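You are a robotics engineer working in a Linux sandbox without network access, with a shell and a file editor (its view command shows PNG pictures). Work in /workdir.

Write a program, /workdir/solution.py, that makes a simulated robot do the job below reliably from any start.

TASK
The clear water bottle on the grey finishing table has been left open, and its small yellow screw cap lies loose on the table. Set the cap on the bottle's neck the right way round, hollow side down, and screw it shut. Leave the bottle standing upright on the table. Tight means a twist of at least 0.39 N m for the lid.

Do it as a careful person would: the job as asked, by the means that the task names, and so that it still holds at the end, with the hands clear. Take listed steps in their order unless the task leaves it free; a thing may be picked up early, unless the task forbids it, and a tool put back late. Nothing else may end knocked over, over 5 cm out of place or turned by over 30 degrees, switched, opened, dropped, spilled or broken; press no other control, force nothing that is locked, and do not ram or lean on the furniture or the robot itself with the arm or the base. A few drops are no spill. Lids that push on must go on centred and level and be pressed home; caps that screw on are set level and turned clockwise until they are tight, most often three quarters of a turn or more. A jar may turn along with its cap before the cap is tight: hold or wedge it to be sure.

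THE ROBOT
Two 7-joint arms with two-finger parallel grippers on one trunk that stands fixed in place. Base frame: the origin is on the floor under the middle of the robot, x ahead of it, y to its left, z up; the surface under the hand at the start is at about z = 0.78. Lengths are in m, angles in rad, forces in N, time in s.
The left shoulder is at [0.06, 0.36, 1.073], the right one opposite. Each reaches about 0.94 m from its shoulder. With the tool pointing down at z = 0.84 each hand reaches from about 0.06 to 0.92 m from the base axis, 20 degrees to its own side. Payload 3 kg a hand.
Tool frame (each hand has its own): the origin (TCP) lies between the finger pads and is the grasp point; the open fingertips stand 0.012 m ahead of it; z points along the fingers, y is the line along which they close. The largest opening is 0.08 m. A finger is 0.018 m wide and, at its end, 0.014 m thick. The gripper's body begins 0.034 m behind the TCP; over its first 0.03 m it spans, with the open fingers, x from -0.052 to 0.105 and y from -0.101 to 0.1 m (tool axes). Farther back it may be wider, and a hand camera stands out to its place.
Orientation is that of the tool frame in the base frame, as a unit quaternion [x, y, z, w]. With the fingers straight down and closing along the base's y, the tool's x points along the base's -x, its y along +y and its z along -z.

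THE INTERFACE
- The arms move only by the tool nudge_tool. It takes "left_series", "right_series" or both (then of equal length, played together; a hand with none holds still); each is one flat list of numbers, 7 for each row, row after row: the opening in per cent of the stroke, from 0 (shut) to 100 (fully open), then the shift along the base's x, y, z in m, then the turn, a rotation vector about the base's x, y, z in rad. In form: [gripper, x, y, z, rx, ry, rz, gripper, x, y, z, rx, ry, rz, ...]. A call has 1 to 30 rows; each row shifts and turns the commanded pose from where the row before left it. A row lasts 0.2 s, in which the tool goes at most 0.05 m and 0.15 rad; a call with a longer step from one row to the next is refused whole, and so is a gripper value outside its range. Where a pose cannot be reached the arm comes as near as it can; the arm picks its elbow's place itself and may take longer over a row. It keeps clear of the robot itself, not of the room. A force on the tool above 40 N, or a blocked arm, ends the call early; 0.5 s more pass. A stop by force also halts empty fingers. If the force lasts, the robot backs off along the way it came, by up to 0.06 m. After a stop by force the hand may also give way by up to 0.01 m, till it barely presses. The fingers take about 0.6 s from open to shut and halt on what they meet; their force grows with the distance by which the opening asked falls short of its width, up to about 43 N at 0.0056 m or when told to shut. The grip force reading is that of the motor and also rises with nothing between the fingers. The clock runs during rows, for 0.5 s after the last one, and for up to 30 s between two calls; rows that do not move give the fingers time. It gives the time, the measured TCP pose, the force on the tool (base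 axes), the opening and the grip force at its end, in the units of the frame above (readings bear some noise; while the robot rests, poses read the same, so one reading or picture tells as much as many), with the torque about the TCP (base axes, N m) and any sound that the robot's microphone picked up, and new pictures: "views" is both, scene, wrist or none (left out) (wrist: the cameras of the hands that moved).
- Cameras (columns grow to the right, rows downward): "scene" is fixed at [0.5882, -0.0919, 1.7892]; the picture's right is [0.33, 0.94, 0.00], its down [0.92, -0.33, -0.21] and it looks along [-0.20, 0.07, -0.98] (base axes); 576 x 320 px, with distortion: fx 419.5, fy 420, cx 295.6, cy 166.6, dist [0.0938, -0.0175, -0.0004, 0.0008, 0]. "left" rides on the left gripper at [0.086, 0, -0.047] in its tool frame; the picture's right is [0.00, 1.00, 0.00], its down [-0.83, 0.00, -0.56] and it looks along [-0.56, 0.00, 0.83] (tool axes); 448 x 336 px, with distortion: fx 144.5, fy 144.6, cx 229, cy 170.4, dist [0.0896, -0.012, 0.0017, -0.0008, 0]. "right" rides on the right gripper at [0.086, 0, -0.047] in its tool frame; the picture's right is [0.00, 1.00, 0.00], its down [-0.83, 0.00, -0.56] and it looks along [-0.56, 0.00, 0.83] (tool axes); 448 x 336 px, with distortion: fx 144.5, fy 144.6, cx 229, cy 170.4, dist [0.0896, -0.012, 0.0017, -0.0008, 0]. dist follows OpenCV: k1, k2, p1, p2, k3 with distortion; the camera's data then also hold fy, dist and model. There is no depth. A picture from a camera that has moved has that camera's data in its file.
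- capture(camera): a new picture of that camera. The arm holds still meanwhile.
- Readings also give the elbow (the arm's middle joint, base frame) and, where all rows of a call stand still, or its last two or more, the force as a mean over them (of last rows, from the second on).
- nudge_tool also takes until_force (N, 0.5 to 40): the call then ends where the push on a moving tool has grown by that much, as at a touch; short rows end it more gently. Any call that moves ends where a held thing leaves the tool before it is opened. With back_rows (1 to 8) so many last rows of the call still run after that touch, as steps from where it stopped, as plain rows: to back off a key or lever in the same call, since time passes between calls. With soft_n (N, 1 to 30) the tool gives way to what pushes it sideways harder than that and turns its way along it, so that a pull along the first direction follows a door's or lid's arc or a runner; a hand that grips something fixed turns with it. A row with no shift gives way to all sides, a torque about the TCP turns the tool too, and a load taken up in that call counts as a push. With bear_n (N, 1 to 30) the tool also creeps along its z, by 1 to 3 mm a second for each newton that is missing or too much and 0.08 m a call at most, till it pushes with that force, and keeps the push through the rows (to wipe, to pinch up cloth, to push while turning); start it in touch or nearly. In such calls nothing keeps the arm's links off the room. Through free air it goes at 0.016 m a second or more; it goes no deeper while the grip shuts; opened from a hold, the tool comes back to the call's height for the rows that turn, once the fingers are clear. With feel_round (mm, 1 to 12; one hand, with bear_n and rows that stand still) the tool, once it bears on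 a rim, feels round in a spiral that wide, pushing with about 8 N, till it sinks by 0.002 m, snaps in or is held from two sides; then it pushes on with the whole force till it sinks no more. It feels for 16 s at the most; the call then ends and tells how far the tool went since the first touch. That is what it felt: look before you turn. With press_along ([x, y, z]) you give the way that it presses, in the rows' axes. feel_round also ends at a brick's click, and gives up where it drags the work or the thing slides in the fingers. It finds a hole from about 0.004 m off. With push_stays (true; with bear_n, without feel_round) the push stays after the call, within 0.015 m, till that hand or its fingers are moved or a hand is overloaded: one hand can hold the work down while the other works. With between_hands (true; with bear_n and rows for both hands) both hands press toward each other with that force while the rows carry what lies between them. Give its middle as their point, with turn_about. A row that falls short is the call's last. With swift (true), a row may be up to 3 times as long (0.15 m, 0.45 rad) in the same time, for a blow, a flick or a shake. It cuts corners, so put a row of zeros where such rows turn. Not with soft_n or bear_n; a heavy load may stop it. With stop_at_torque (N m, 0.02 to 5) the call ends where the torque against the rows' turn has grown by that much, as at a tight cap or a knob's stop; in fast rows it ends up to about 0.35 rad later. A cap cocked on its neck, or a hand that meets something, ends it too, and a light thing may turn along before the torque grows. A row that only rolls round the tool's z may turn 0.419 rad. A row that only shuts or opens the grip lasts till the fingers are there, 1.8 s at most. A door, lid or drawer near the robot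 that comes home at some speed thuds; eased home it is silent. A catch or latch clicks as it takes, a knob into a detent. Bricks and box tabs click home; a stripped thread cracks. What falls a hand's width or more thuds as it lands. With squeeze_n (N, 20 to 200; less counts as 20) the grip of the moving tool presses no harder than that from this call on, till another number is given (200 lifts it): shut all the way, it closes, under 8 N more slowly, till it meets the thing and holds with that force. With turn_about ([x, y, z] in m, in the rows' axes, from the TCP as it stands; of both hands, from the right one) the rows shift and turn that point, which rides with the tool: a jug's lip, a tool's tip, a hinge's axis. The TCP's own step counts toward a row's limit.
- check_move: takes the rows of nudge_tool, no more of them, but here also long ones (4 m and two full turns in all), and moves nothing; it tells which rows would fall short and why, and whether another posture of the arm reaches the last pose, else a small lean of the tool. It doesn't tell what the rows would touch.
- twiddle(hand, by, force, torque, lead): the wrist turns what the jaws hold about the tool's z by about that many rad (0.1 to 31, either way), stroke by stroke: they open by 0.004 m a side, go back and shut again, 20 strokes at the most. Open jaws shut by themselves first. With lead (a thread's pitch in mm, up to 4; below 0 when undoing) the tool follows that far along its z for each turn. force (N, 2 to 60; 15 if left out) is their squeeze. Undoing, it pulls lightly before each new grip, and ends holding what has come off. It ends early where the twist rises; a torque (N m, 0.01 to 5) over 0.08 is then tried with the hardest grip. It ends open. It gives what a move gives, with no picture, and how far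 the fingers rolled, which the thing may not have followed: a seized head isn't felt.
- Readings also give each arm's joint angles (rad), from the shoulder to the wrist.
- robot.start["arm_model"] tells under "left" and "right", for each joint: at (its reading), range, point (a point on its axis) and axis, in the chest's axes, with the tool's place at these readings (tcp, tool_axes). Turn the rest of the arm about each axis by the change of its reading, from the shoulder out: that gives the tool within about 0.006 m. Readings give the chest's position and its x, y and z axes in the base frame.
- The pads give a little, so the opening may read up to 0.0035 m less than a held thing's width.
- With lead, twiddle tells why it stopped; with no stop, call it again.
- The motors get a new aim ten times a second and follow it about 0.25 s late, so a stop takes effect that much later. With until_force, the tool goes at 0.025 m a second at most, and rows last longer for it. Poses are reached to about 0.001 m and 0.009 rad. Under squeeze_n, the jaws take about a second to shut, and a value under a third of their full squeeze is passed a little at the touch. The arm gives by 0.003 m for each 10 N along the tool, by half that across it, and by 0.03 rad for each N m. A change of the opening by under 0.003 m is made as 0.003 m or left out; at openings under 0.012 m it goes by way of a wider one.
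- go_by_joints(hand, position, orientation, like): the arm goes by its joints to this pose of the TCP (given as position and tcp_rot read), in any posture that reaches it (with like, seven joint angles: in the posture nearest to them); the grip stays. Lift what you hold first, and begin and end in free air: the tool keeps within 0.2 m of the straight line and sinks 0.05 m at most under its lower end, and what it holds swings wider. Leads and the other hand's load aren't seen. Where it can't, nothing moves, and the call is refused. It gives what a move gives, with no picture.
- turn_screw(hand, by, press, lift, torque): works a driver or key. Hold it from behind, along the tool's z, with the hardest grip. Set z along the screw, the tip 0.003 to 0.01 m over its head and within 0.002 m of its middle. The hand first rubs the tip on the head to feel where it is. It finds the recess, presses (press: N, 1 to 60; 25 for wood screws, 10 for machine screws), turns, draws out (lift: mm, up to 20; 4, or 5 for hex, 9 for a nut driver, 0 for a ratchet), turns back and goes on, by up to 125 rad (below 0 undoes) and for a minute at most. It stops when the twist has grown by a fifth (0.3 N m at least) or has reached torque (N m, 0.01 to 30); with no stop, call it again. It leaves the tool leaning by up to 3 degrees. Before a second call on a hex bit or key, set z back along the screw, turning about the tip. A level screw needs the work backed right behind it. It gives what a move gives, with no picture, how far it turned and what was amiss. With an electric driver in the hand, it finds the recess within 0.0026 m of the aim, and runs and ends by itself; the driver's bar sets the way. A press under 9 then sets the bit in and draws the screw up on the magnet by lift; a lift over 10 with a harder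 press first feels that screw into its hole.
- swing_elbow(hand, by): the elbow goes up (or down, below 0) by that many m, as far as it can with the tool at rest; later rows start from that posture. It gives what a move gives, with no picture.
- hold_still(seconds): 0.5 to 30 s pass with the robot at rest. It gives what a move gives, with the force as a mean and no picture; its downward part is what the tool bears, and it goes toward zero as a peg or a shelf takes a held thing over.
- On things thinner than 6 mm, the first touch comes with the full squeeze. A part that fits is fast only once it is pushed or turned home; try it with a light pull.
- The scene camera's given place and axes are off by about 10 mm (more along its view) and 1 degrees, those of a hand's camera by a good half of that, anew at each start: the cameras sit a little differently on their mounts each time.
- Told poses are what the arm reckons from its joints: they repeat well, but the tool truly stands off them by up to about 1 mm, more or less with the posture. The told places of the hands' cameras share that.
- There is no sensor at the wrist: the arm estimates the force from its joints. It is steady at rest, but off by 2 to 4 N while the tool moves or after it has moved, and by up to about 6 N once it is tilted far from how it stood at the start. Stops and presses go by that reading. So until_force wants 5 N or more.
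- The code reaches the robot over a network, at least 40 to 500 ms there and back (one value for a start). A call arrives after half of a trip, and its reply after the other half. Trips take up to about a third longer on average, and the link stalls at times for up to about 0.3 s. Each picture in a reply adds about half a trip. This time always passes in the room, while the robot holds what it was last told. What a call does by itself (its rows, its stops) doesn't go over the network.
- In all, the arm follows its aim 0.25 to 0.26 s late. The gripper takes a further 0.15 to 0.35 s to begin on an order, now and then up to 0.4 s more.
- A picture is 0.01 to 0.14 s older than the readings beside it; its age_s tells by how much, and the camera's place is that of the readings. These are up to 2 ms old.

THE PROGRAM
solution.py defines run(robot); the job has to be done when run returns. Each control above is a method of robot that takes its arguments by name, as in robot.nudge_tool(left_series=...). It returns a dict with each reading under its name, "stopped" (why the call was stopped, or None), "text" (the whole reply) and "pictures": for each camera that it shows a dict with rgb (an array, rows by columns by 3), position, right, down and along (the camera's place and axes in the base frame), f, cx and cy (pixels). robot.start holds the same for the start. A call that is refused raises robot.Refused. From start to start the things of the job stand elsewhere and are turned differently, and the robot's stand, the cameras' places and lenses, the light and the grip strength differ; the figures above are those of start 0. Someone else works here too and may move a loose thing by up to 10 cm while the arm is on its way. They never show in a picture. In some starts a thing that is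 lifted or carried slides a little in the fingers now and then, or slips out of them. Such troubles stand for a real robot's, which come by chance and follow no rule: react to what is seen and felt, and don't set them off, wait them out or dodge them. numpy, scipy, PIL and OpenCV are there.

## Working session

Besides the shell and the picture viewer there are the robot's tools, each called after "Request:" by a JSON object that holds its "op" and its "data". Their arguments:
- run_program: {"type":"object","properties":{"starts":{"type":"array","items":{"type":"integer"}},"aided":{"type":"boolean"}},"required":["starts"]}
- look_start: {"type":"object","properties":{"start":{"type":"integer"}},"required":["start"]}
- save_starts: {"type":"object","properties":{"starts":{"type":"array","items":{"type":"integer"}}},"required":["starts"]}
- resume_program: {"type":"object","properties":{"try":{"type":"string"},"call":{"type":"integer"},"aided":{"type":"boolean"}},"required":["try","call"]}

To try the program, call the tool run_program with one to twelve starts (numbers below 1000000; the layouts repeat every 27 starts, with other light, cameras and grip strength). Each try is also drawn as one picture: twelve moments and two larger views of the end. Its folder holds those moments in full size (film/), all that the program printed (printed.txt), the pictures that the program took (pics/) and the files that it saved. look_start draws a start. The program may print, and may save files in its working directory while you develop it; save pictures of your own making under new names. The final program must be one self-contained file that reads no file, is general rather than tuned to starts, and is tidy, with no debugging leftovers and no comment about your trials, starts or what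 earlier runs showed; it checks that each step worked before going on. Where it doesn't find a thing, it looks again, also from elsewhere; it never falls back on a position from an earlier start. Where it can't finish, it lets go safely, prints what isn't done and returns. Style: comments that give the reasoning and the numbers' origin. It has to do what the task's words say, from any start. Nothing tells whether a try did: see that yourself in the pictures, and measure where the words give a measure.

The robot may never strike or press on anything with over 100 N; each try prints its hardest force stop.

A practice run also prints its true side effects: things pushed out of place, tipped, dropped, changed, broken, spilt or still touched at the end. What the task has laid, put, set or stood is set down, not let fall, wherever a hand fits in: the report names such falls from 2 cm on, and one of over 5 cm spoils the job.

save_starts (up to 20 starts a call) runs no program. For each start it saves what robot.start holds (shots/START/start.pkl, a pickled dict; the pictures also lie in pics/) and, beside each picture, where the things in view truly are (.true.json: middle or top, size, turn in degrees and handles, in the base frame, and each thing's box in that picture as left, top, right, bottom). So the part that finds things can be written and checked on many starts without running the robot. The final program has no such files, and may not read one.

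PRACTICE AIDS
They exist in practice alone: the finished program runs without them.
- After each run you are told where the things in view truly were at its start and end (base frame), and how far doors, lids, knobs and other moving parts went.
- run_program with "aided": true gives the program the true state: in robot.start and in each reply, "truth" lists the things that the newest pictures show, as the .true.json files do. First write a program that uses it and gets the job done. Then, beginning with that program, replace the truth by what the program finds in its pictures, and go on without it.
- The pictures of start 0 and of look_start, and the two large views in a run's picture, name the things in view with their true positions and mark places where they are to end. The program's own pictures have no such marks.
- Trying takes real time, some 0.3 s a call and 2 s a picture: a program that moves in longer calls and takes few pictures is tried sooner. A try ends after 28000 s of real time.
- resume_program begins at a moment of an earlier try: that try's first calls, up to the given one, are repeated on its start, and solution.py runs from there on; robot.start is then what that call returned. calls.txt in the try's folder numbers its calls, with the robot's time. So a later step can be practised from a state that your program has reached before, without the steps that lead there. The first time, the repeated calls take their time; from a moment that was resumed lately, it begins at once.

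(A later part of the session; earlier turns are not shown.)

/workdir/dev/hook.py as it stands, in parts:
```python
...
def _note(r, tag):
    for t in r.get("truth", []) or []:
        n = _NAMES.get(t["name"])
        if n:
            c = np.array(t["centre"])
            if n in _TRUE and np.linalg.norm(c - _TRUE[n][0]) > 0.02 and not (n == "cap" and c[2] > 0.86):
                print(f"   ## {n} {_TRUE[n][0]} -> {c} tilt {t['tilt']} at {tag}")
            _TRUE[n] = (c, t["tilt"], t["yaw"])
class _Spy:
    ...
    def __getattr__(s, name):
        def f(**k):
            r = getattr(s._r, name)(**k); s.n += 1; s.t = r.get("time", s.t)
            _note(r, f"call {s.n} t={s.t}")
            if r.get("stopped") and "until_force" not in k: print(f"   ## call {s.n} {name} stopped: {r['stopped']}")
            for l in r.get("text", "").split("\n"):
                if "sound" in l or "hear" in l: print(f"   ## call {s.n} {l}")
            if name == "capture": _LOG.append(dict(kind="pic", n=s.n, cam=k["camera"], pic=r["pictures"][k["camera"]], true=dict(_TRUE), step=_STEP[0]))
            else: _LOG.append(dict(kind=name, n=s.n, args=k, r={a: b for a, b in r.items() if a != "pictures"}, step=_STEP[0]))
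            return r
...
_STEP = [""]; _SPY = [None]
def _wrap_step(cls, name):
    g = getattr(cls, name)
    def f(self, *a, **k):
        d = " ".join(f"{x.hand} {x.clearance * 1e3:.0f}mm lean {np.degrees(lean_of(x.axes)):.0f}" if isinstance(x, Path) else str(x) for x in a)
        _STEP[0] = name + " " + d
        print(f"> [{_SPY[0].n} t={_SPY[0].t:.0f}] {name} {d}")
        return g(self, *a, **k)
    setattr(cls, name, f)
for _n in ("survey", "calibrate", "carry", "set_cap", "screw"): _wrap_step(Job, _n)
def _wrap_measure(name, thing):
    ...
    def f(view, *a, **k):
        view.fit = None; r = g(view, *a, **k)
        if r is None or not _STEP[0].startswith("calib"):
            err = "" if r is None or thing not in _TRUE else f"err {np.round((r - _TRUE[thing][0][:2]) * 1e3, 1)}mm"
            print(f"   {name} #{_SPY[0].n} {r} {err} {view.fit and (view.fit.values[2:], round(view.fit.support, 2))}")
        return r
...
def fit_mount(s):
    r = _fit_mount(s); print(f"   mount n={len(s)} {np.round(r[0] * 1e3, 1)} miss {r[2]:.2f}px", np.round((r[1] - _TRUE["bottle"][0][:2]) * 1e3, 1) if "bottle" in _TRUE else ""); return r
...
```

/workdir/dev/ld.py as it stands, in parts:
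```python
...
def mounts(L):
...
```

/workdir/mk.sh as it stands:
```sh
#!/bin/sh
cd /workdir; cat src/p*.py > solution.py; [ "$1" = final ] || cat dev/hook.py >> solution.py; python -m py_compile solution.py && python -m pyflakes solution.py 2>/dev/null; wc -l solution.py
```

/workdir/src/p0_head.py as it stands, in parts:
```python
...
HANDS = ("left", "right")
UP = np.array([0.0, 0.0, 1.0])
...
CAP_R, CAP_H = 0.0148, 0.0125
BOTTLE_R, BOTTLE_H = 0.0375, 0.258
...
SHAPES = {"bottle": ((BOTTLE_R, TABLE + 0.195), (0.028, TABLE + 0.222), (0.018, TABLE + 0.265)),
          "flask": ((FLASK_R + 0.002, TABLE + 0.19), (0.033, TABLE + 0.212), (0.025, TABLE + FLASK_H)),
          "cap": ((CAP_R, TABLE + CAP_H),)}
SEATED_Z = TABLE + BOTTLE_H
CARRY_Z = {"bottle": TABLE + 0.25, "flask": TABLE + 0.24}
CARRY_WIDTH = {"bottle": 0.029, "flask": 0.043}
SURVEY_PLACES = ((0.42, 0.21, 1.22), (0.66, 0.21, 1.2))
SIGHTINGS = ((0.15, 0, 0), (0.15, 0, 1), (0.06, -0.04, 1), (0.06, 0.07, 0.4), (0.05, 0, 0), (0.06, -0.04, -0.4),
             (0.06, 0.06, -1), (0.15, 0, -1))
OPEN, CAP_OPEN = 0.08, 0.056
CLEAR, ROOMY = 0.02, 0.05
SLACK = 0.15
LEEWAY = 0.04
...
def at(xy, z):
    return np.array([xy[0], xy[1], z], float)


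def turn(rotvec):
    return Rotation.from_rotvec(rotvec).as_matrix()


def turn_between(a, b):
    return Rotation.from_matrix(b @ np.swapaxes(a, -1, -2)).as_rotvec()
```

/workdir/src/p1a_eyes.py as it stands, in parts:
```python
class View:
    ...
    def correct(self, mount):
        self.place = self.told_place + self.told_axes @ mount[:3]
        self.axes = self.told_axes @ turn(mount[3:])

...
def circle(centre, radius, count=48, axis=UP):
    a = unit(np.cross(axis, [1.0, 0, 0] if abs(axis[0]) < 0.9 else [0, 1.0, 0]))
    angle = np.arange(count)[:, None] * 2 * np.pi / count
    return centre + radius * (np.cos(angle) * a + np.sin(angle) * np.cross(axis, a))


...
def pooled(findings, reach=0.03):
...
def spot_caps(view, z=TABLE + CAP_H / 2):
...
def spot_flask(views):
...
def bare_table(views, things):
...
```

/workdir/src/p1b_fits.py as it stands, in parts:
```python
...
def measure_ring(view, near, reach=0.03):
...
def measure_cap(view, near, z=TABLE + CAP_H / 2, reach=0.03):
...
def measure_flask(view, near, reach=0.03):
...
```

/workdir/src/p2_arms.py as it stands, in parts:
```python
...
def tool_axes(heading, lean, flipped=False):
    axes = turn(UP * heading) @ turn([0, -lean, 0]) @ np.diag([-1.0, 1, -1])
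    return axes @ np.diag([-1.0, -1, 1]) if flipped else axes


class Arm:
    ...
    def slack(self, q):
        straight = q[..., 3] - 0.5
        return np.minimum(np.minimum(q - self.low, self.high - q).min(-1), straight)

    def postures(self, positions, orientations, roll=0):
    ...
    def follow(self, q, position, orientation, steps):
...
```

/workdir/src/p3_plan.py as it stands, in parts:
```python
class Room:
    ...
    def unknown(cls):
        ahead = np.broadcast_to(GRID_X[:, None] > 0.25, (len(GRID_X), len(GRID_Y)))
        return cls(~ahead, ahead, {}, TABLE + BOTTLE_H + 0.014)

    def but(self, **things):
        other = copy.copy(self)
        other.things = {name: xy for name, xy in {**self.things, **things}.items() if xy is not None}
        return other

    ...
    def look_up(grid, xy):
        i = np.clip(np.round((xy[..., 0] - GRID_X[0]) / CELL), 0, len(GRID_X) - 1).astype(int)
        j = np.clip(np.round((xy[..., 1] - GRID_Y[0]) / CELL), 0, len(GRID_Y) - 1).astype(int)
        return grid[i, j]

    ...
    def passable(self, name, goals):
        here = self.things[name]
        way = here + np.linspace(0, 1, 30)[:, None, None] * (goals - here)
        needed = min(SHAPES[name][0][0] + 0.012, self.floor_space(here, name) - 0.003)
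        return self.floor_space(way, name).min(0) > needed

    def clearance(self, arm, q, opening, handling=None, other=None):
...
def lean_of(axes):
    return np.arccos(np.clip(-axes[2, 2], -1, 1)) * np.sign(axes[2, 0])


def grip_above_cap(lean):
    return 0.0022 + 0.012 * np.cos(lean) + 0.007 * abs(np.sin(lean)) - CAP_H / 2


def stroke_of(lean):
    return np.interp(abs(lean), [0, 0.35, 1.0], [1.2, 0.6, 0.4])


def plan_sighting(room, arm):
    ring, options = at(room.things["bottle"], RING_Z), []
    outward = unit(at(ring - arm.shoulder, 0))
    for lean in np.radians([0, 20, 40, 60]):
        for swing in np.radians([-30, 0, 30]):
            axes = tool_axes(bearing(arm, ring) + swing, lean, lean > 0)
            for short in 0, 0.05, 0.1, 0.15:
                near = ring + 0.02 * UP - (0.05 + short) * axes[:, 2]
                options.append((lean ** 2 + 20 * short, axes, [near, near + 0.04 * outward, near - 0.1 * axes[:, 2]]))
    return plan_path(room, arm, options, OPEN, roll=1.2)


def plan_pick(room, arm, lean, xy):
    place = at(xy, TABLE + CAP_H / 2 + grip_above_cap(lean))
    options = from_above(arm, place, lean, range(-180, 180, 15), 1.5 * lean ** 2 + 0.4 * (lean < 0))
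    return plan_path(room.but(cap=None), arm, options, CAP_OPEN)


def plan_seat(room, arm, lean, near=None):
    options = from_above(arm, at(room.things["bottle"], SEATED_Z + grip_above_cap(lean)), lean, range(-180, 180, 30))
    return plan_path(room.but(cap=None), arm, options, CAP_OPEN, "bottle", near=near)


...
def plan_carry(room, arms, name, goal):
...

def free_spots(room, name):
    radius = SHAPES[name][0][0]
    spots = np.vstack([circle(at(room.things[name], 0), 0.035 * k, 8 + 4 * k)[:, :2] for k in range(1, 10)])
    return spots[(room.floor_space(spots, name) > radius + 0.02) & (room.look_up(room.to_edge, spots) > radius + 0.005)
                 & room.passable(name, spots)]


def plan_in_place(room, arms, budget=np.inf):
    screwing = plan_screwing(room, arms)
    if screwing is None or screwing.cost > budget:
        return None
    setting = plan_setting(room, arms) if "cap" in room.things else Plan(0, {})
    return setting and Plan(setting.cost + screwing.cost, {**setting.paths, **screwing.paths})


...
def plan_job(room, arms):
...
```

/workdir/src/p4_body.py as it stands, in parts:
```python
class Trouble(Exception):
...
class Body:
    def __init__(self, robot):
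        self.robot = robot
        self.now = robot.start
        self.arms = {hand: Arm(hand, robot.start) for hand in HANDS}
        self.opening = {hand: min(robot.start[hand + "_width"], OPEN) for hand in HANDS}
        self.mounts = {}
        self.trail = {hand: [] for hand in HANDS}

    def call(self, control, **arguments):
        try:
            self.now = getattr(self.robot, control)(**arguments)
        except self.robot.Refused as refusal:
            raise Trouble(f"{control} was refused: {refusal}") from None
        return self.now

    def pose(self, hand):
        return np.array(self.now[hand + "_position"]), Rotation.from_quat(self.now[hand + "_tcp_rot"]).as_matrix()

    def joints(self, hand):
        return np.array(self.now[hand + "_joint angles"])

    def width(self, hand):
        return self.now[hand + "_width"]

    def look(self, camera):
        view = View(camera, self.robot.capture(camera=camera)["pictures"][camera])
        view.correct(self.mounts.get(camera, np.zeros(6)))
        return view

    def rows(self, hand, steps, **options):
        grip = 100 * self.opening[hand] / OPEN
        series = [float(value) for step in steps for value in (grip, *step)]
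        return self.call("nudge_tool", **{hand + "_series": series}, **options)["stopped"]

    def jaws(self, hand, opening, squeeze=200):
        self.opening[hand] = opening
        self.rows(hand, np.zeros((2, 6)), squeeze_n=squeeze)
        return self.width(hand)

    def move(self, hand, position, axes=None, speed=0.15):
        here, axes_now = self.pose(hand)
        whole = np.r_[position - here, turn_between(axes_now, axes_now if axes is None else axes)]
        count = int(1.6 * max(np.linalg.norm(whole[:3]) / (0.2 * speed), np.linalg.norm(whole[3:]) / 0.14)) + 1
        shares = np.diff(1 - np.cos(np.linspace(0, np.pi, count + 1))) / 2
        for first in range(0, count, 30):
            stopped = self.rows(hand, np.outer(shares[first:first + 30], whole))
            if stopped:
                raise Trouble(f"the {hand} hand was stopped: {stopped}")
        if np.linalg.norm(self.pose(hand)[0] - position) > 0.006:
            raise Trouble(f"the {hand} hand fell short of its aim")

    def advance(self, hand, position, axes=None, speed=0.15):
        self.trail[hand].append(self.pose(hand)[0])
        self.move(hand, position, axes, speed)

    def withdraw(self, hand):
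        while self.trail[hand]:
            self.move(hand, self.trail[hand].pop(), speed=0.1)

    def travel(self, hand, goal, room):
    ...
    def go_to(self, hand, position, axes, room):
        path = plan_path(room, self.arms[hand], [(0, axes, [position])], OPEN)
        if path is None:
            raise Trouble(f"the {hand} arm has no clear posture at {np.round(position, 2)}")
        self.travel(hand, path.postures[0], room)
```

```bash
cd /workdir && python - <<'EOF'
import re
s=open('src/p4_body.py').read()
s=s.replace('''        self.trail = {hand: [] for hand in HANDS}
''','''        self.trails = {}
''')
s=s.replace('''    def move(self, hand, position, axes=None, speed=0.15):''','''    def move(self, hand, position, axes=None, speed=0.15, **options):''')
s=s.replace('''stopped = self.rows(hand, np.outer(shares[first:first + 30], whole))''','''stopped = self.rows(hand, np.outer(shares[first:first + 30], whole), **options)''')
s=s.replace('''    def advance(self, hand, position, axes=None, speed=0.15):
        self.trail[hand].append(self.pose(hand)[0])
        self.move(hand, position, axes, speed)

    def withdraw(self, hand):
        while self.trail[hand]:
            self.move(hand, self.trail[hand].pop(), speed=0.1)
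''','''    def advance(self, hand, position, axes=None, speed=0.15, **options):
        self.trails.setdefault(hand, []).append(self.pose(hand))
        self.move(hand, position, axes, speed, **options)

    def withdraw(self, hand):
        while self.trails.get(hand):
            self.move(hand, *self.trails[hand].pop(), speed=0.1)
        self.trails.pop(hand, None)

    def touch_down(self, hand, depth):
        return self.rows(hand, [[0, 0, -0.002, 0, 0, 0]] * int(np.ceil(depth / 0.002)), until_force=TOUCH) is not None

    def twists(self):
        readings = [self.call("nudge_tool", left_series=[100 * self.opening["left"] / OPEN] + [0] * 6) for _ in range(6)]
        return {hand: np.mean([reading[hand + "_wrist_torque"][2] for reading in readings]) for hand in HANDS}
''')
open('src/p4_body.py','w').write(s)

s=open('src/p0_head.py').read()
s=s.replace('''SURVEY_PLACES = ((0.42, 0.21, 1.22), (0.66, 0.21, 1.2))''','''SURVEY_PLACES = ((0.42, 0.21, 1.22), (0.66, 0.21, 1.2), (0.55, 0.45, 1.22), (0.52, 0.14, 1.3))
PROBES = ((0, 0), (1, 0), (-1, 0), (0.5, 0.85), (-0.5, -0.85), (0.5, -0.85), (-0.5, 0.85), (2, 0), (-2, 0),
          (1.5, 0.85), (-1.5, -0.85), (1.5, -0.85), (-1.5, 0.85), (3, 0), (-3, 0))
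PITCH = 0.0035
TOUCH = 6
TIGHT = 0.39''')
open('src/p0_head.py','w').write(s)

s=open('src/p3_plan.py').read()
s=s.replace('''def plan_in_place(room, arms, budget=np.inf):''','''def plan_return(room, arms, name, home):
    spots = np.vstack([home, circle(at(home, 0), 0.015, 8)[:, :2], circle(at(home, 0), 0.03, 12)[:, :2]])
    steady = room.look_up(room.to_edge, spots) >= min(SHAPES[name][0][0] + 0.005, room.look_up(room.to_edge, home))
    return next(filter(None, (plan_carry(room, arms, name, spot)
                              for spot in spots[steady & room.passable(name, spots)])), None)


def plan_laying(room, arm, lean, near):
    spots = np.vstack([near, free_spots(room.but(cap=near), "cap", passing=False)])
    return next(filter(None, (plan_pick(room, arm, lean, spot) for spot in spots[:60])), None)


def plan_in_place(room, arms, budget=np.inf):''')
s=s.replace('''def free_spots(room, name):''','''def free_spots(room, name, passing=True):''')
s=s.replace('''                 & room.passable(name, spots)]


def plan_return''','''                 & (room.passable(name, spots) | (not passing))]


def plan_return''')
open('src/p3_plan.py','w').write(s)
EOF
cat > src/p5_job.py <<'EOF'


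Held = collections.namedtuple("Held", "hand lean origin middle axis looked")


class Job:
    def __init__(self, robot):
        self.body = Body(robot)
        self.room = Room.unknown()
        self.views = [View(camera, picture) for camera, picture in robot.start["pictures"].items()]
        self.carried = {"bottle": np.zeros(2), "flask": np.zeros(2)}
        self.held = None
        self.cap_on_neck = self.seated = self.tight = False
        self.turned = 0.0
        self.misfits = 0

    def park(self, hand):
        side = self.body.arms[hand].side
        self.body.withdraw(hand)
        self.body.go_to(hand, np.array([0.42, 0.38 * side, 1.25]), tool_axes(-0.7 * side, 0), self.room)

    def stand_clear(self):
        for hand in dict.fromkeys([*reversed(self.body.trails), *HANDS]):
            if not (self.held and self.held.hand == hand):
                self.body.jaws(hand, max(self.body.opening[hand], CAP_OPEN, min(self.body.width(hand) + 0.03, OPEN)))
            self.park(hand)

    def survey(self):
        body = self.body
        self.views = [body.look("scene")]
        for count, (x, y, z) in enumerate(SURVEY_PLACES, 1):
            for hand in HANDS:
                body.go_to(hand, np.array([x, y * body.arms[hand].side, z]), tool_axes(0, 0), Room.unknown())
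                self.views.append(body.look(hand))
            if count > 1 and not self.read_views():
                break
        missing = [name for name in self.read_views() if name != "flask"]
        if missing:
            raise Trouble(f"the {missing[0]} is nowhere to be seen")
        self.stand_clear()

    def read_views(self):
        def best(findings):
            found = pooled([finding for view in self.views for finding in findings(view)])
            return found[0] if found else (None, 0)

        for view in self.views:
            view.correct(self.body.mounts.get(view.camera, np.zeros(6)))
        things = {"bottle": best(spot_rings)[0], "flask": spot_flask(self.views)}
        if not self.held:
            lying, on_top = best(spot_caps), best(lambda view: spot_caps(view, SEATED_Z))
            self.cap_on_neck = on_top[1] > lying[1]
            things.update({"bottle": on_top[0]} if self.cap_on_neck else {"cap": lying[0]})
        if not self.cap_on_neck:
            self.seated, self.tight, self.turned = False, False, 0.0
        found = {name: xy for name, xy in things.items() if xy is not None}
        self.room = Room(*bare_table([view for view in self.views if view.camera != "scene"], found), found)
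        return [name for name in things if name not in found]

    def calibrate(self, path):
        body, hand, arm = self.body, path.hand, self.body.arms[path.hand]
        body.jaws(hand, OPEN)
        body.travel(hand, path.postures[-1], self.room)
        ring, sightings = self.room.things["bottle"], []
        for back, aside, roll in SIGHTINGS:
            axes = path.axes @ turn([0, 0, roll])
            position = path.places[0] - axes @ [aside, 0, back]
            steps, reached = arm.follow(body.joints(hand)[None], position, axes, 8)
            if reached.all() and arm.slack(steps).min() > SLACK and self.room.clearance(arm, steps, OPEN).min() > CLEAR:
                body.move(hand, position, axes)
                view = body.look(hand)
                found = measure_ring(view, ring)
                if found is not None:
                    sightings.append((view, found))
        self.park(hand)
        if len(sightings) < 5:
            raise Trouble(f"the {hand} camera saw the bottle's ring too seldom")
        mount, ring, miss = fit_mount(sightings)
        if miss > 1:
            raise Trouble(f"the {hand} camera's sightings of the ring disagree")
        body.mounts[hand] = mount
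        self.read_views()
        self.room = self.room.but(bottle=ring)

    def approach(self, path, name):
        body = self.body
        body.travel(path.hand, path.postures[-1], self.room)
        body.advance(path.hand, path.places[-2], path.axes)
        view, near = body.look(path.hand), self.room.things[name]
        if name == "bottle":
            found = measure_cap(view, near, SEATED_Z) if self.cap_on_neck else measure_ring(view, near)
        else:
            found = measure_cap(view, near) if name == "cap" else measure_flask(view, near)
        if found is None or np.linalg.norm(found - path.places[-4, :2]) > 0.012:
            raise Trouble(f"the {name} is not where it was")
        self.room = self.room.but(**{name: found})
        return found

    def take(self, path, name, width):
        body, hand = self.body, path.hand
        body.jaws(hand, OPEN if name == "flask" else CAP_OPEN)
        place = at(self.approach(path, name), path.places[-4, 2])
        body.advance(hand, place + 0.02 * UP, path.axes)
        body.advance(hand, place, path.axes, speed=0.05, until_force=2 * TOUCH)
        if abs(body.jaws(hand, 0) - width) > 0.004:
            raise Trouble(f"the {name} is not between the fingers")
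        return place

    def carry(self, name, path):
        body, hand = self.body, path.hand
        origin = self.take(path, name, CARRY_WIDTH[name])
        try:
            body.move(hand, origin + 0.017 * UP, speed=0.03)
            body.move(hand, path.places[0] + 0.017 * UP, path.axes, speed=0.07)
        finally:
            body.touch_down(hand, 0.024)
            here = body.pose(hand)[0]
            self.carried[name] = self.carried[name] + (here - origin)[:2]
            self.room = self.room.but(**{name: here[:2]})
            body.trails[hand] = [(at(here, path.places[1, 2]), path.axes)]
        self.stand_clear()

    def pick_cap(self, path):
        body, hand, lean = self.body, path.hand, lean_of(path.axes)
        place = self.take(path, "bottle" if self.cap_on_neck else "cap", 2 * CAP_R)
        tcp, axes = body.pose(hand)
        middle, axis = axes.T @ (place - grip_above_cap(lean) * UP - tcp) * [1, 0, 1], axes.T @ UP
        looked = None if self.cap_on_neck else measure_held_cap(body.look(hand), tcp, axes, middle, axis)
        self.held, self.cap_on_neck = Held(hand, lean, place[:2], middle, axis, looked), False
        self.room = self.room.but(cap=None)
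        body.withdraw(hand)

    def seat_cap(self, path):
        body, hand, held = self.body, path.hand, self.held
        ring = self.approach(path, "bottle")
        looked = measure_held_cap(body.look(hand), *body.pose(hand), held.middle, held.axis)
        if looked is None:
            self.held = held._replace(looked=None)
            raise Trouble("the cap cannot be made out between the fingers")
        middle, axes = held.middle, path.axes
        slide = looked - held.looked
        if np.linalg.norm(slide[:2]) > 0.003 or abs(slide[2]) > 0.06:
            middle, axes = middle + [slide[0], 0, slide[1]], axes @ turn([0, -slide[2], 0])
        place = at(ring, SEATED_Z) - axes @ middle
        body.advance(hand, place + 0.02 * UP, axes)
        across = axes[:, 1]
        for probe in PROBES:
            above = place + 0.0018 * (probe[0] * np.cross(across, UP) + probe[1] * across) + 0.011 * UP
            body.move(hand, at(body.pose(hand)[0], above[2]), speed=0.05)
            body.move(hand, above, axes)
            touched = body.touch_down(hand, 0.018)
            if not touched or body.pose(hand)[0][2] - place[2] < 0.0035:
                break
        if not touched or abs(body.pose(hand)[0][2] - place[2]) > 0.0035:
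            self.held = held._replace(looked=None)
            raise Trouble("the cap does not sink onto the neck")
        self.held, self.cap_on_neck, self.seated = None, True, True
        self.stand_clear()

    def lay_cap(self):
        body, hand = self.body, self.held.hand
        path = plan_laying(self.room, body.arms[hand], self.held.lean, self.held.origin)
        if path is None:
            raise Trouble("there is no room to lay the cap down")
        body.travel(hand, path.postures[-1], self.room)
        body.advance(hand, path.places[-2], path.axes)
        body.advance(hand, path.places[-3], path.axes)
        body.touch_down(hand, 0.024)
        self.held = None
        self.room = self.room.but(cap=path.places[0, :2])
        self.stand_clear()

    def hold_bottle(self, path):
        body, hand = self.body, path.hand
        body.jaws(hand, OPEN)
        body.travel(hand, path.postures[-1], self.room)
        body.advance(hand, path.places[1], path.axes)
        body.advance(hand, path.places[0], path.axes, speed=0.05)
        if abs(body.jaws(hand, 0) - 2 * BOTTLE_R + 0.003) > 0.005:
            raise Trouble("the bottle is not between the fingers")

    def screw(self, hold, path):
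        body, hand, half = self.body, path.hand, stroke_of(lean_of(path.axes))
        self.hold_bottle(hold)
        body.jaws(hand, CAP_OPEN)
        neck = self.approach(path, "bottle")
        body.advance(hand, at(neck, path.places[1, 2]), path.axes)
        body.advance(hand, at(neck, path.places[0, 2]), path.axes, speed=0.05, until_force=2 * TOUCH)
        limit, step = TIGHT, 0.08
        while not self.tight:
            if self.turned > 6 * np.pi or limit > 1:
                self.seated = False
                raise Trouble("the cap does not become tight")
            body.move(hand, at(neck, path.places[0, 2] - PITCH * self.turned / (2 * np.pi)), turn(half * UP) @ path.axes)
            if abs(body.jaws(hand, 0) - 2 * CAP_R) > 0.004:
                raise Trouble("the cap is not between the fingers")
            before = body.pose(hand)[1]
            stopped = body.rows(hand, [[0, 0, -PITCH * step / (2 * np.pi), 0, 0, -step]] * int(2 * half / step),
                                stop_at_torque=limit)
            self.turned -= turn_between(before, body.pose(hand)[1])[2]
            loaded = body.twists()
            body.jaws(hand, CAP_OPEN)
            free = body.twists()
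            twist = (loaded[hand] - free[hand] - loaded[hold.hand] + free[hold.hand]) / 2
            print("   stroke", round(np.degrees(self.turned)), bool(stopped), limit, np.round([loaded[hand] - free[hand], loaded[hold.hand] - free[hold.hand], twist], 2))
            self.tight = twist > 1.3 * TIGHT
            limit += 0.1 * bool(stopped)
        self.stand_clear()

    def put_back(self):
        away = [name for name, shift in self.carried.items() if np.linalg.norm(shift) > LEEWAY]
        for name in away:
            path = name in self.room.things and plan_return(self.room, self.body.arms, name,
                                                            self.room.things[name] - self.carried[name])
            if path:
                return self.carry(name, path)
        raise Trouble(f"the {away[0]} cannot be put back")

    def undone(self):
        if not self.tight:
            return "the cap is not screwed tight" if self.cap_on_neck else "the cap is not on the bottle"
        return next((f"the {name} is not back in its place" for name, shift in self.carried.items()
                     if np.linalg.norm(shift) > LEEWAY), None)

    def next_step(self):
        body, room = self.body, self.room
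        if self.held:
            if body.width(self.held.hand) < CAP_H - 0.004:
                self.held = None
                raise Trouble("the cap has left the fingers")
            seat = self.held.looked is not None and plan_seat(room, body.arms[self.held.hand], self.held.lean,
                                                              body.joints(self.held.hand))
            return self.seat_cap(seat) if seat else self.lay_cap()
        if self.tight:
            return self.put_back()
        for hand in HANDS:
            sighting = hand not in body.mounts and not self.cap_on_neck and plan_sighting(room, body.arms[hand])
            if sighting:
                return self.calibrate(sighting)
        plan = plan_job(room, body.arms)
        if plan is None:
            raise Trouble("no clear way to do the job was found")
        for name in "flask", "bottle":
            if name in plan.paths:
                return self.carry(name, plan.paths[name])
        if "pick" in plan.paths:
            return self.pick_cap(plan.paths["pick"])
        if not self.seated:
            return self.pick_cap(plan.paths["screw"])
        return self.screw(plan.paths["hold"], plan.paths["screw"])

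    def work(self):
        for attempt in range(8):
            try:
                if attempt:
                    if self.held and self.body.width(self.held.hand) < CAP_H - 0.004:
                        self.held = None
                    self.stand_clear()
                self.survey()
                for _ in range(12):
                    if not self.undone():
                        print("Done: the cap is screwed tight and the bottle stands in its place.")
                        return
                    self.next_step()
            except Trouble as trouble:
                print(f"Trouble: {trouble}.")
        print(f"Not done: {self.undone()}.")


def run(robot):
    Job(robot).work()
EOF
python - <<'EOF'
s=open('/workdir/src/p3_plan.py').read()
s=s.replace('''                near = ring + 0.02 * UP - (0.05 + short) * axes[:, 2]
                options.append((lean ** 2 + 20 * short, axes, [near, near + 0.04 * outward, near - 0.1 * axes[:, 2]]))''','''                near = ring + 0.02 * UP - (0.05 + short) * axes[:, 2]
                options.append((lean ** 2 + 20 * short, axes, [near, near + 0.04 * outward, near - 0.1 * axes[:, 2]]))''')
open('/workdir/src/p3_plan.py','w').write(s)
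s=open('/workdir/src/p0_head.py').read()
s=s.replace('''SIGHTINGS = ((0.15, 0, 0), (0.15, 0, 1), (0.06, -0.04, 1), (0.06, 0.07, 0.4), (0.05, 0, 0), (0.06, -0.04, -0.4),
             (0.06, 0.06, -1), (0.15, 0, -1))''','''SIGHTINGS = ((0.1, 0, 0), (0.1, 0, 1), (0.01, -0.04, 1), (0.01, 0.07, 0.4), (0, 0, 0), (0.01, -0.04, -0.4),
             (0.01, 0.06, -1), (0.1, 0, -1))''')
s=s.replace('''CARRY_WIDTH = {"bottle": 0.029, "flask": 0.043}''','''CARRY_WIDTH = {"bottle": 0.028, "flask": 0.0455}''')
open('/workdir/src/p0_head.py','w').write(s)
s=open('/workdir/dev/hook.py').read()
s=s.replace('''for _n in ("survey", "calibrate", "carry", "set_cap", "screw"): _wrap_step(Job, _n)''','''for _n in ("survey", "calibrate", "carry", "pick_cap", "seat_cap", "lay_cap", "screw"): _wrap_step(Job, _n)
_touch = Body.touch_down
def _touch_down(self, hand, depth):
    r = _touch(self, hand, depth); p, a = self.pose(hand); extra = ""
    if _STEP[0].startswith("seat") and _TRUE:
        self.look(hand); extra = f"cap-bottle {np.round((_TRUE['cap'][0] - _TRUE['bottle'][0])[:2] * 1e3, 1)} z {_TRUE['cap'][0][2]} tilt {_TRUE['cap'][1]} in hand {np.round(a.T @ (_TRUE['cap'][0] - p) * 1e3, 1)}"
    print(f"   touch #{_SPY[0].n} {r} {p} {extra}"); return r
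Body.touch_down = _touch_down
_mhc = measure_held_cap
def measure_held_cap(view, tcp, axes, middle, axis):
    r = _mhc(view, tcp, axes, middle, axis)
    print(f"   held #{_SPY[0].n} prior {np.round(middle * 1e3, 1)} fit {np.round(view.fit.values * [1e3, 1e3, 57.3], 1)} s{view.fit.support:.2f}", f"true {np.round(axes.T @ (_TRUE['cap'][0] - tcp) * 1e3, 1)} tilt {_TRUE['cap'][1]}" if "cap" in _TRUE else ""); return r
''')
s=s.replace('''if n in _TRUE and np.linalg.norm(c - _TRUE[n][0]) > 0.02 and not (n == "cap" and c[2] > 0.86):''','''if n in _TRUE and np.linalg.norm(c - _TRUE[n][0]) > 0.012 and not (n == "cap" and c[2] > 0.795 and _STEP[0][:4] in ("pick", "seat", "lay_")):''')
s=s.replace('''if r.get("stopped") and "until_force" not in k:''','''if r.get("stopped") and "until_force" not in k and "stop_at_torque" not in k:''')
s=s.replace('''        if r is None or not _STEP[0].startswith("calib"):''','''        if r is None or not _STEP[0].startswith("calib"):''')
s=s.replace("{view.fit and (view.fit.values[2:], round(view.fit.support, 2))}","{view.fit and (round(float(view.fit.values[2]) * 1e3, 1), round(float(view.fit.support), 2))}")
open('/workdir/dev/hook.py','w').write(s)
EOF
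./mk.sh
```

```text
1192 solution.py
```

```bash
cd /workdir && python - <<'EOF'
s=open('src/p5_job.py').read()
s=s.replace('''            if not (self.held and self.held.hand == hand):
                self.body.jaws(hand, max(self.body.opening[hand], CAP_OPEN, min(self.body.width(hand) + 0.03, OPEN)))
''','''            if self.body.opening[hand] == 0 and not (self.held and self.held.hand == hand):
                self.body.jaws(hand, np.clip(self.body.width(hand) + 0.025, CAP_OPEN, OPEN))
''')
open('src/p5_job.py','w').write(s)
EOF
./mk.sh
```

```text
1192 solution.py
```

Request:
{"op": "run_program", "data": {"starts": [81,82,83,84,85,86], "aided": true}}

```text
start 81: the program ran to its end; ended at 646 s after 428 calls; force stops 7, the hardest at 64 N; side effects: water bottle/cap is still touched; picture: runs/013_start81/film.png
truly, at the start (base frame, m): water bottle middle [0.592, -0.098, 0.909], turned 159.0 degrees; drink flask middle [0.317, -0.127, 0.906], turned -94.0 degrees
truly, at the end (base frame, m): water bottle middle [0.59, -0.093, 0.91], turned -131.0 degrees; lid middle [0.593, -0.096, 1.036], turned 65.0 degrees; statement stack middle [0.698, 0.107, 0.825], turned -90.0 degrees; drink flask middle [0.317, -0.127, 0.906], turned -94.0 degrees; statement stack middle [0.698, 0.107, 0.795], turned -94.0 degrees
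d was stopped: stopped in row 8 (left hand): the force on the tool passed its limit at 64 N (the readings are from after the stop); the commanded pose is now the measured one.
   ## bottle [ 0.597 -0.092  0.91 ] -> [ 0.59  -0.09   0.976] tilt 2 at call 402 t=601.7
   ## bottle [ 0.59  -0.09   0.976] -> [0.606 0.056 1.041] tilt 2 at call 403 t=603.4
   ## bottle [0.606 0.056 1.041] -> [0.575 0.188 1.089] tilt 3 at call 404 t=605.9
   ## bottle [0.575 0.188 1.089] -> [0.51  0.296 1.114] tilt 3 at call 405 t=608.4
   ## bottle [0.51  0.296 1.114] -> [0.424 0.38  1.117] tilt 1 at call 406 t=610.1
> [406 t=610] survey 
   ## bottle [0.424 0.38  1.117] -> [0.434 0.296 1.104] tilt 2 at call 408 t=612.0
   ## cap [0.421 0.38  1.243] -> [0.431 0.295 1.23 ] tilt 2 at call 408 t=612.0
   ## bottle [0.434 0.296 1.104] -> [0.423 0.212 1.087] tilt 1 at call 409 t=613.6
   ## cap [0.431 0.295 1.23 ] -> [0.421 0.21  1.213] tilt 2 at call 409 t=613.6
   ## bottle [0.423 0.212 1.088] -> [0.542 0.203 1.099] tilt 2 at call 414 t=619.9
   ## cap [0.421 0.21  1.214] -> [0.542 0.206 1.225] tilt 2 at call 414 t=619.9
   ## bottle [0.542 0.203 1.099] -> [0.662 0.213 1.067] tilt 1 at call 415 t=621.4
   ## cap [0.542 0.206 1.225] -> [0.661 0.211 1.193] tilt 1 at call 415 t=621.4
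   ## bottle [0.662 0.213 1.068] -> [0.552 0.314 1.116] tilt 1 at call 420 t=629.5
   ## cap [0.66  0.211 1.194] -> [0.551 0.315 1.242] tilt 1 at call 420 t=629.5
   ## bottle [0.552 0.314 1.116] -> [0.423 0.38  1.117] tilt 1 at call 421 t=631.0
   ## cap [0.551 0.315 1.242] -> [0.421 0.379 1.243] tilt 1 at call 421 t=631.0
> [423 t=635] lay_cap 
   ## bottle [0.424 0.379 1.117] -> [0.508 0.295 1.114] tilt 3 at call 424 t=637.3
   ## bottle [0.508 0.295 1.114] -> [0.573 0.185 1.087] tilt 4 at call 425 t=639.2
   ## bottle [0.573 0.185 1.087] -> [0.605 0.054 1.039] tilt 4 at call 426 t=641.6
   ## bottle [0.605 0.054 1.039] -> [ 0.591 -0.091  0.978] tilt 1 at call 427 t=643.4
   ## bottle [ 0.591 -0.091  0.978] -> [ 0.59  -0.093  0.91 ] tilt 2 at call 428 t=645.4
   ## call 428 nudge_tool stopped: stopped in row 7 (left hand): the force on the tool passed its limit at 45 N (the readings are from after the stop); the commanded pose is now the measured one
Trouble: the left hand was stopped: stopped in row 7 (left hand): the force on the tool passed its limit at 45 N (the readings are from after the stop); the commanded pose is now the measured one.
Not done: the cap is not on the bottle.
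end: 428 calls t=645

start 82: the program ran to its end; ended at 627 s after 335 calls; force stops 0; side effects: none; picture: runs/013_start82/film.png
truly, at the start (base frame, m): water bottle middle [0.683, -0.132, 0.909], turned 131.0 degrees; drink flask middle [0.605, -0.058, 0.906], turned -133.0 degrees
truly, at the end (base frame, m): 
0.6864 -0.1334  1.0553] cap-bottle [ 3. -1.] z 1.046 tilt 5 in hand [-4.3 -0.4  8.2]
   touch #132 True [ 0.6791 -0.1319  1.0536] cap-bottle [-4.  0.] z 1.044 tilt 5 in hand [-4.2  0.2  8.6]
   touch #136 True [ 0.6896 -0.1327  1.0553] cap-bottle [ 6. -1.] z 1.046 tilt 4 in hand [-4.4  0.4  8.2]
Trouble: the cap does not sink onto the neck.
> [141 t=227] survey 
   ## cap [0.423 0.376 1.241] -> [0.433 0.294 1.227] tilt 21 at call 143 t=230.1
   ## cap [0.433 0.294 1.227] -> [0.424 0.211 1.211] tilt 20 at call 144 t=232.1
   ## cap [0.424 0.211 1.211] -> [0.546 0.207 1.222] tilt 20 at call 149 t=239.3
   ## cap [0.546 0.207 1.222] -> [0.664 0.21  1.191] tilt 20 at call 150 t=241.0
   ## cap [0.664 0.211 1.191] -> [0.553 0.315 1.24 ] tilt 21 at call 155 t=249.6
   ## cap [0.553 0.315 1.24 ] -> [0.422 0.378 1.241] tilt 20 at call 156 t=251.5
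> [158 t=256] lay_cap 
   ## cap [0.735 0.153 0.805] -> [0.735 0.153 0.788] tilt 4 at call 164 t=271.6
   touch #164 True [0.736  0.1527 0.7974] 
> [170 t=288] pick_cap left 44mm lean 25
   measure_cap #176 [0.737  0.1531] err [1.  0.1]mm (0.1, 1.0)
   held #180 prior [-4.6 -0.   9.4] fit [-5.2 10.4 -4.6] s0.96 true [-5.1 -0.2  8.3] tilt 0
   ## cap [0.735 0.154 0.804] -> [0.646 0.148 0.787] tilt 179 at call 182 t=312.0
   ## call 182 nudge_tool stopped: stopped in row 4 (left hand): the held thing left the tool; the commanded pose is now the measured one
Trouble: the left hand was stopped: stopped in row 4 (left hand): the held thing left the tool; the commanded pose is now the measured one.
> [186 t=324] survey 
Trouble: the cap has left the fingers.
> [204 t=357] survey 
> [221 t=386] pick_cap right 43mm lean 0
   measure_cap #227 [0.6482 0.1484] err [2.2 0.4]mm (0.1, 0.94)
Trouble: the cap is not where it was.
> [231 t=413] survey 
> [248 t=444] pick_cap right 43mm lean 0
   measure_cap #254 [0.6479 0.1487] err [1.9 0.7]mm (0.1, 0.94)
Trouble: the cap is not where it was.
> [258 t=469] survey 
> [275 t=500] pick_cap right 43mm lean 0
   measure_cap #281 [0.6483 0.1485] err [2.3 0.5]mm (0.0, 0.92)
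Trouble: the cap is not where it was.
> [285 t=526] survey 
> [302 t=556] pick_cap right 43mm lean 0
   measure_cap #308 [0.6482 0.1484] err [2.2 0.4]mm (0.0, 0.94)
Trouble: the cap is not where it was.
> [312 t=581] survey 
> [329 t=612] pick_cap right 43mm lean 0
   measure_cap #335 [0.6483 0.1485] err [2.3 0.5]mm (0.1, 0.92)
Trouble: the cap is not where it was.
Not done: the cap is not on the bottle.
end: 335 calls t=626

start 83: the program ran to its end; ended at 589 s after 354 calls; force stops 0; side effects: none; picture: runs/013_start83/film.png
truly, at the start (base frame, m): water bottle middle [0.706, -0.144, 0.909], turned -81.0 degrees; drink flask middle [0.559, 0.011, 0.906], turned -179.0 degrees
truly, at the end (base frame, m): water bottle middle [0.709, -0.145, 0.909], turned -91.0 degrees; lid middle [0.709, -0.145, 1.035], turned -106.0 degrees
> [0 t=0] survey 
> [15 t=24] calibrate left 36mm lean 20
   mount n=8 [  2.7   4.8 -14.8 -11.3   4.5  -1.8] miss 0.40px [ 1.1 -0.2]
> [37 t=59] calibrate right 45mm lean 0
   mount n=8 [ 4.5  3.   8.3 -8.4  4.5  2.9] miss 0.38px [ 0.3 -0. ]
> [58 t=95] pick_cap left 46mm lean 25
   measure_cap #65 [0.8316 0.0659] err [ 1.6 -1.1]mm (0.4, 1.0)
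   held #69 prior [-4.4  0.   8.9] fit [-5.   9.9 -2.1] s0.96 true [-5.9  0.4  7.4] tilt 0
> [72 t=127] seat_cap left 114mm lean 25
   measure_ring #75 [ 0.7063 -0.1443] err [ 0.3 -0.3]mm (15.4, 1.0)
   held #76 prior [-4.4  0.   8.9] fit [-3.8 10.3 -5.4] s0.94 true [-5.1 -0.2  9. ] tilt 0
   touch #81 True [ 0.7064 -0.1441  1.0478] cap-bottle [0. 0.] z 1.038 tilt 0 in hand [-4.5  0.2  8.7]
> [88 t=156] screw right 42mm lean -90 left 106mm lean 20
   measure_cap #101 [ 0.7073 -0.1454] err [ 1.3 -1.4]mm (0.1, 1.0)
   stroke 69 False 0.39 [-0.13 -0.06 -0.04]
   stroke 138 False 0.39 [ 0.1  -0.03  0.06]
   stroke 206 False 0.39 [ 0.09 -0.01  0.05]
   stroke 262 True 0.39 [-0.04  0.01 -0.03]
   stroke 265 True 0.49 [-0.13  0.13 -0.13]
   stroke 272 True 0.59 [-0.17  0.12 -0.14]
   stroke 286 True 0.69 [ 0.05 -0.04  0.05]
   stroke 325 True 0.7899999999999999 [-0.28  0.24 -0.26]
   stroke 367 True 0.8899999999999999 [-0.2   0.29 -0.24]
   stroke 434 False 0.9899999999999999 [ 0.38 -0.54  0.46]
   stroke 502 False 0.9899999999999999 [ 0.42 -0.4   0.41]
   stroke 569 False 0.9899999999999999 [ 0.41 -0.47  0.44]
   stroke 637 False 0.9899999999999999 [ 0.39 -0.34  0.37]
   stroke 704 False 0.9899999999999999 [ 0.37 -0.52  0.45]
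   stroke 771 False 0.9899999999999999 [ 0.62 -0.41  0.52]
Done: the cap is screwed tight and the bottle stands in its place.
end: 354 calls t=589

start 84: the program ran to its end; ended at 568 s after 363 calls; force stops 0; side effects: water bottle/cap on the floor; picture: runs/013_start84/film.png
truly, at the start (base frame, m): water bottle middle [0.674, -0.098, 0.909], turned 31.0 degrees; drink flask middle [0.553, 0.122, 0.906], turned -132.0 degrees
truly, at the end (base frame, m): water bottle middle [0.776, -0.198, 0.909], turned 31.0 degrees; drink flask middle [0.553, 0.122, 0.906], turned -132.0 degrees
 seat_cap right 109mm lean 25
   measure_ring #242 [ 0.7761 -0.1975] err [0.1 0.5]mm (15.1, 1.0)
   held #243 prior [-4.4 -0.  10. ] fit [-1.3  9.  -0.4] s0.94 true [-3.  -0.4 10.7] tilt 179
   touch #248 True [ 0.7751 -0.1974  1.0553] cap-bottle [1. 0.] z 1.045 tilt 180 in hand [-2.6  0.  10.2]
   touch #252 True [ 0.7746 -0.1964  1.0552] cap-bottle [1. 1.] z 1.045 tilt 180 in hand [-2.1 -0.1 10.3]
   touch #256 True [ 0.7773 -0.198   1.0553] cap-bottle [3. 0.] z 1.045 tilt 180 in hand [-2.8 -0.5 10. ]
   touch #260 True [ 0.7746 -0.1983  1.0552] cap-bottle [ 1. -1.] z 1.045 tilt 180 in hand [-2.1 -0.  10.3]
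   touch #264 True [ 0.7778 -0.196   1.0553] cap-bottle [4. 2.] z 1.045 tilt 179 in hand [-2.4 -0.6 10.2]
   touch #268 True [ 0.7753 -0.1956  1.0553] cap-bottle [1. 2.] z 1.045 tilt 179 in hand [-2.7 -0.1 10.1]
   touch #272 True [ 0.7761 -0.1986  1.0554] cap-bottle [ 2. -1.] z 1.045 tilt 180 in hand [-2.7 -0.2 10.2]
   touch #276 True [ 0.7726 -0.1963  1.0552] cap-bottle [-1.  2.] z 1.045 tilt 179 in hand [-2.4 -1.  10.2]
   touch #280 True [ 0.7789 -0.1984  1.0553] cap-bottle [ 5. -1.] z 1.045 tilt 179 in hand [-2.3 -0.  10.3]
   touch #284 True [ 0.7724 -0.1978  1.0552] cap-bottle [-1.  0.] z 1.045 tilt 180 in hand [-2.  -0.6 10.3]
   touch #288 True [ 0.7791 -0.1963  1.0549] cap-bottle [5. 1.] z 1.045 tilt 180 in hand [-2.4  0.   9.8]
   touch #292 True [ 0.7734 -0.195   1.0553] cap-bottle [0. 3.] z 1.045 tilt 180 in hand [-2.1 -0.7 10.4]
   touch #296 True [ 0.7774 -0.1998  1.055 ] cap-bottle [ 3. -2.] z 1.045 tilt 180 in hand [-2.8 -0.3  9.7]
   touch #300 True [ 0.7716 -0.1957  1.0552] cap-bottle [-2.  2.] z 1.045 tilt 180 in hand [-2.1 -0.4 10.3]
   touch #304 True [ 0.7802 -0.1986  1.0551] cap-bottle [ 6. -1.] z 1.045 tilt 180 in hand [-2.6 -0.2  9.9]
Trouble: the cap does not sink onto the neck.
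   ## call 309 go_by_joints stopped: stopped (right hand): the held thing left the tool; the commanded pose is now the measured one
   ## call 309 heard: thud
Trouble: the right arm was stopped: stopped (right hand): the held thing left the tool; the commanded pose is now the measured one.
   ## call 310 heard: thud, thud
> [310 t=489] survey 
> [328 t=515] pick_cap right 102mm lean 0
   measure_cap #334 None  None
Trouble: the bottle is not where it was.
> [339 t=533] survey 
> [357 t=560] pick_cap right 102mm lean 0
   measure_cap #363 None  None
Trouble: the bottle is not where it was.
Not done: the cap is not screwed tight.
end: 363 calls t=568

start 85: the program ran to its end; ended at 645 s after 406 calls; force stops 1, the hardest at 48 N; side effects: water bottle tipped; water bottle was pushed out of place; picture: runs/013_start85/film.png
truly, at the start (base frame, m): water bottle middle [0.741, 0.046, 0.909], turned -168.0 degrees; drink flask middle [0.503, -0.07, 0.906], turned -87.0 degrees
truly, at the end (base frame, m): water bottle middle [0.274, 0.045, 0.817], turned -150.0 degrees; lid middle [0.21, 0.154, 0.818], turned 30.0 degrees; drink flask middle [0.503, -0.07, 0.906], turned -87.0 degrees
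928] -> [0.735 0.05  0.974] tilt 0 at call 270 t=412.1
   ## bottle [0.735 0.05  0.974] -> [0.671 0.079 1.034] tilt 0 at call 271 t=414.6
> [271 t=415] lay_cap 
   ## bottle [0.671 0.079 1.034] -> [0.662 0.044 0.993] tilt 1 at call 272 t=416.8
   ## bottle [0.662 0.044 0.993] -> [ 0.644 -0.008  0.974] tilt 4 at call 273 t=419.1
   ## bottle [ 0.644 -0.008  0.974] -> [0.604 0.013 0.946] tilt 3 at call 274 t=421.1
   ## bottle [0.604 0.013 0.946] -> [0.577 0.032 0.948] tilt 3 at call 275 t=423.0
   ## bottle [0.577 0.032 0.948] -> [0.561 0.054 0.977] tilt 1 at call 276 t=424.8
   ## bottle [0.561 0.054 0.977] -> [0.564 0.052 0.909] tilt 0 at call 277 t=427.0
   ## call 277 nudge_tool stopped: stopped in row 7 (left hand): the force on the tool passed its limit at 48 N (the readings are from after the stop); the commanded pose is now the measured one
Trouble: the left hand was stopped: stopped in row 7 (left hand): the force on the tool passed its limit at 48 N (the readings are from after the stop); the commanded pose is now the measured one.
   ## bottle [0.564 0.052 0.909] -> [0.56  0.056 0.977] tilt 1 at call 278 t=429.0
   ## bottle [0.56  0.056 0.977] -> [0.588 0.122 0.921] tilt 19 at call 279 t=430.9
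   ## bottle [0.588 0.122 0.921] -> [0.453 0.151 0.82 ] tilt 89 at call 280 t=432.6
   ## call 280 go_by_joints stopped: stopped (left hand): the held thing left the tool; the commanded pose is now the measured one
   ## call 280 heard: thud
Trouble: the left arm was stopped: stopped (left hand): the held thing left the tool; the commanded pose is now the measured one.
   ## bottle [0.453 0.151 0.82 ] -> [0.291 0.055 0.817] tilt 90 at call 281 t=434.2
   ## bottle [0.291 0.055 0.817] -> [0.274 0.045 0.817] tilt 90 at call 282 t=436.8
> [284 t=440] survey 
> [301 t=466] pick_cap right 51mm lean 0
   measure_cap #306 None  None
Trouble: the bottle is not where it was.
> [309 t=481] survey 
> [326 t=508] pick_cap right 51mm lean 0
   measure_cap #331 None  None
Trouble: the bottle is not where it was.
> [334 t=524] survey 
> [351 t=551] pick_cap right 51mm lean 0
   measure_cap #356 None  None
Trouble: the bottle is not where it was.
> [359 t=566] survey 
> [376 t=592] pick_cap right 51mm lean 0
   measure_cap #381 None  None
Trouble: the bottle is not where it was.
> [384 t=607] survey 
> [401 t=636] pick_cap right 51mm lean 0
   measure_cap #406 None  None
Trouble: the bottle is not where it was.
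Not done: the cap is not screwed tight.
end: 406 calls t=645

start 86: the program ran to its end; ended at 811 s after 443 calls; force stops 2, the hardest at 58 N; side effects: water bottle tipped; water bottle was pushed out of place; picture: runs/013_start86/film.png
truly, at the start (base frame, m): water bottle middle [0.573, 0.003, 0.909], turned 98.0 degrees; drink flask middle [0.422, -0.055, 0.906], turned -96.0 degrees; lid middle [0.466, 0.112, 0.786], turned -96.0 degrees
truly, at the end (base frame, m): water bottle middle [0.469, 0.065, 0.817], turned -142.0 degrees; drink flask middle [0.422, -0.055, 0.906], turned -96.0 degrees; lid middle [0.39, 0.163, 0.818], turned 39.0 degrees
# bottle [0.661 0.21  1.067] -> [0.553 0.45  1.086] tilt 1 at call 316 t=481.0
   ## cap [0.662 0.21  1.193] -> [0.554 0.449 1.212] tilt 1 at call 316 t=481.0
   ## bottle [0.553 0.45  1.086] -> [0.422 0.378 1.116] tilt 1 at call 320 t=488.6
   ## cap [0.554 0.449 1.212] -> [0.423 0.377 1.242] tilt 1 at call 320 t=488.6
> [321 t=491] lay_cap 
   ## bottle [0.422 0.379 1.117] -> [0.483 0.339 1.06 ] tilt 5 at call 322 t=493.4
   ## bottle [0.483 0.339 1.06 ] -> [0.53  0.305 0.985] tilt 25 at call 323 t=495.5
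   ## bottle [0.53  0.305 0.985] -> [0.58  0.261 0.939] tilt 33 at call 324 t=497.4
   ## bottle [0.58  0.261 0.939] -> [0.559 0.111 0.925] tilt 34 at call 325 t=499.1
   ## bottle [0.559 0.111 0.925] -> [ 0.588 -0.03   0.973] tilt 4 at call 326 t=501.0
   ## bottle [ 0.588 -0.03   0.973] -> [ 0.59  -0.033  0.91 ] tilt 3 at call 327 t=503.2
   ## call 327 nudge_tool stopped: stopped in row 7 (left hand): the force on the tool passed its limit at 58 N (the readings are from after the stop); the commanded pose is now the measured one
Trouble: the left hand was stopped: stopped in row 7 (left hand): the force on the tool passed its limit at 58 N (the readings are from after the stop); the commanded pose is now the measured one.
   ## bottle [ 0.59  -0.033  0.91 ] -> [ 0.585 -0.022  0.974] tilt 1 at call 328 t=506.0
   ## bottle [ 0.585 -0.022  0.974] -> [0.632 0.047 0.923] tilt 22 at call 329 t=508.1
   ## bottle [0.632 0.047 0.923] -> [0.492 0.088 0.822] tilt 88 at call 330 t=509.8
   ## call 330 go_by_joints stopped: stopped (left hand): the held thing left the tool; the commanded pose is now the measured one
   ## call 330 heard: thud
Trouble: the left arm was stopped: stopped (left hand): the held thing left the tool; the commanded pose is now the measured one.
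   ## bottle [0.492 0.088 0.822] -> [0.469 0.065 0.817] tilt 90 at call 331 t=511.6
> [334 t=518] survey 
> [351 t=544] carry bottle right 31mm lean 0
   measure_ring #358 None  None
Trouble: the bottle is not where it was.
> [363 t=594] survey 
> [380 t=620] carry bottle right 33mm lean 0
   measure_ring #386 None  None
Trouble: the bottle is not where it was.
> [391 t=669] survey 
> [408 t=695] carry bottle right 31mm lean 0
   measure_ring #415 None  None
Trouble: the bottle is not where it was.
> [420 t=744] survey 
> [437 t=772] carry bottle right 33mm lean 0
   measure_ring #443 None  None
Trouble: the bottle is not where it was.
Not done: the cap is not on the bottle.
end: 443 calls t=810
```

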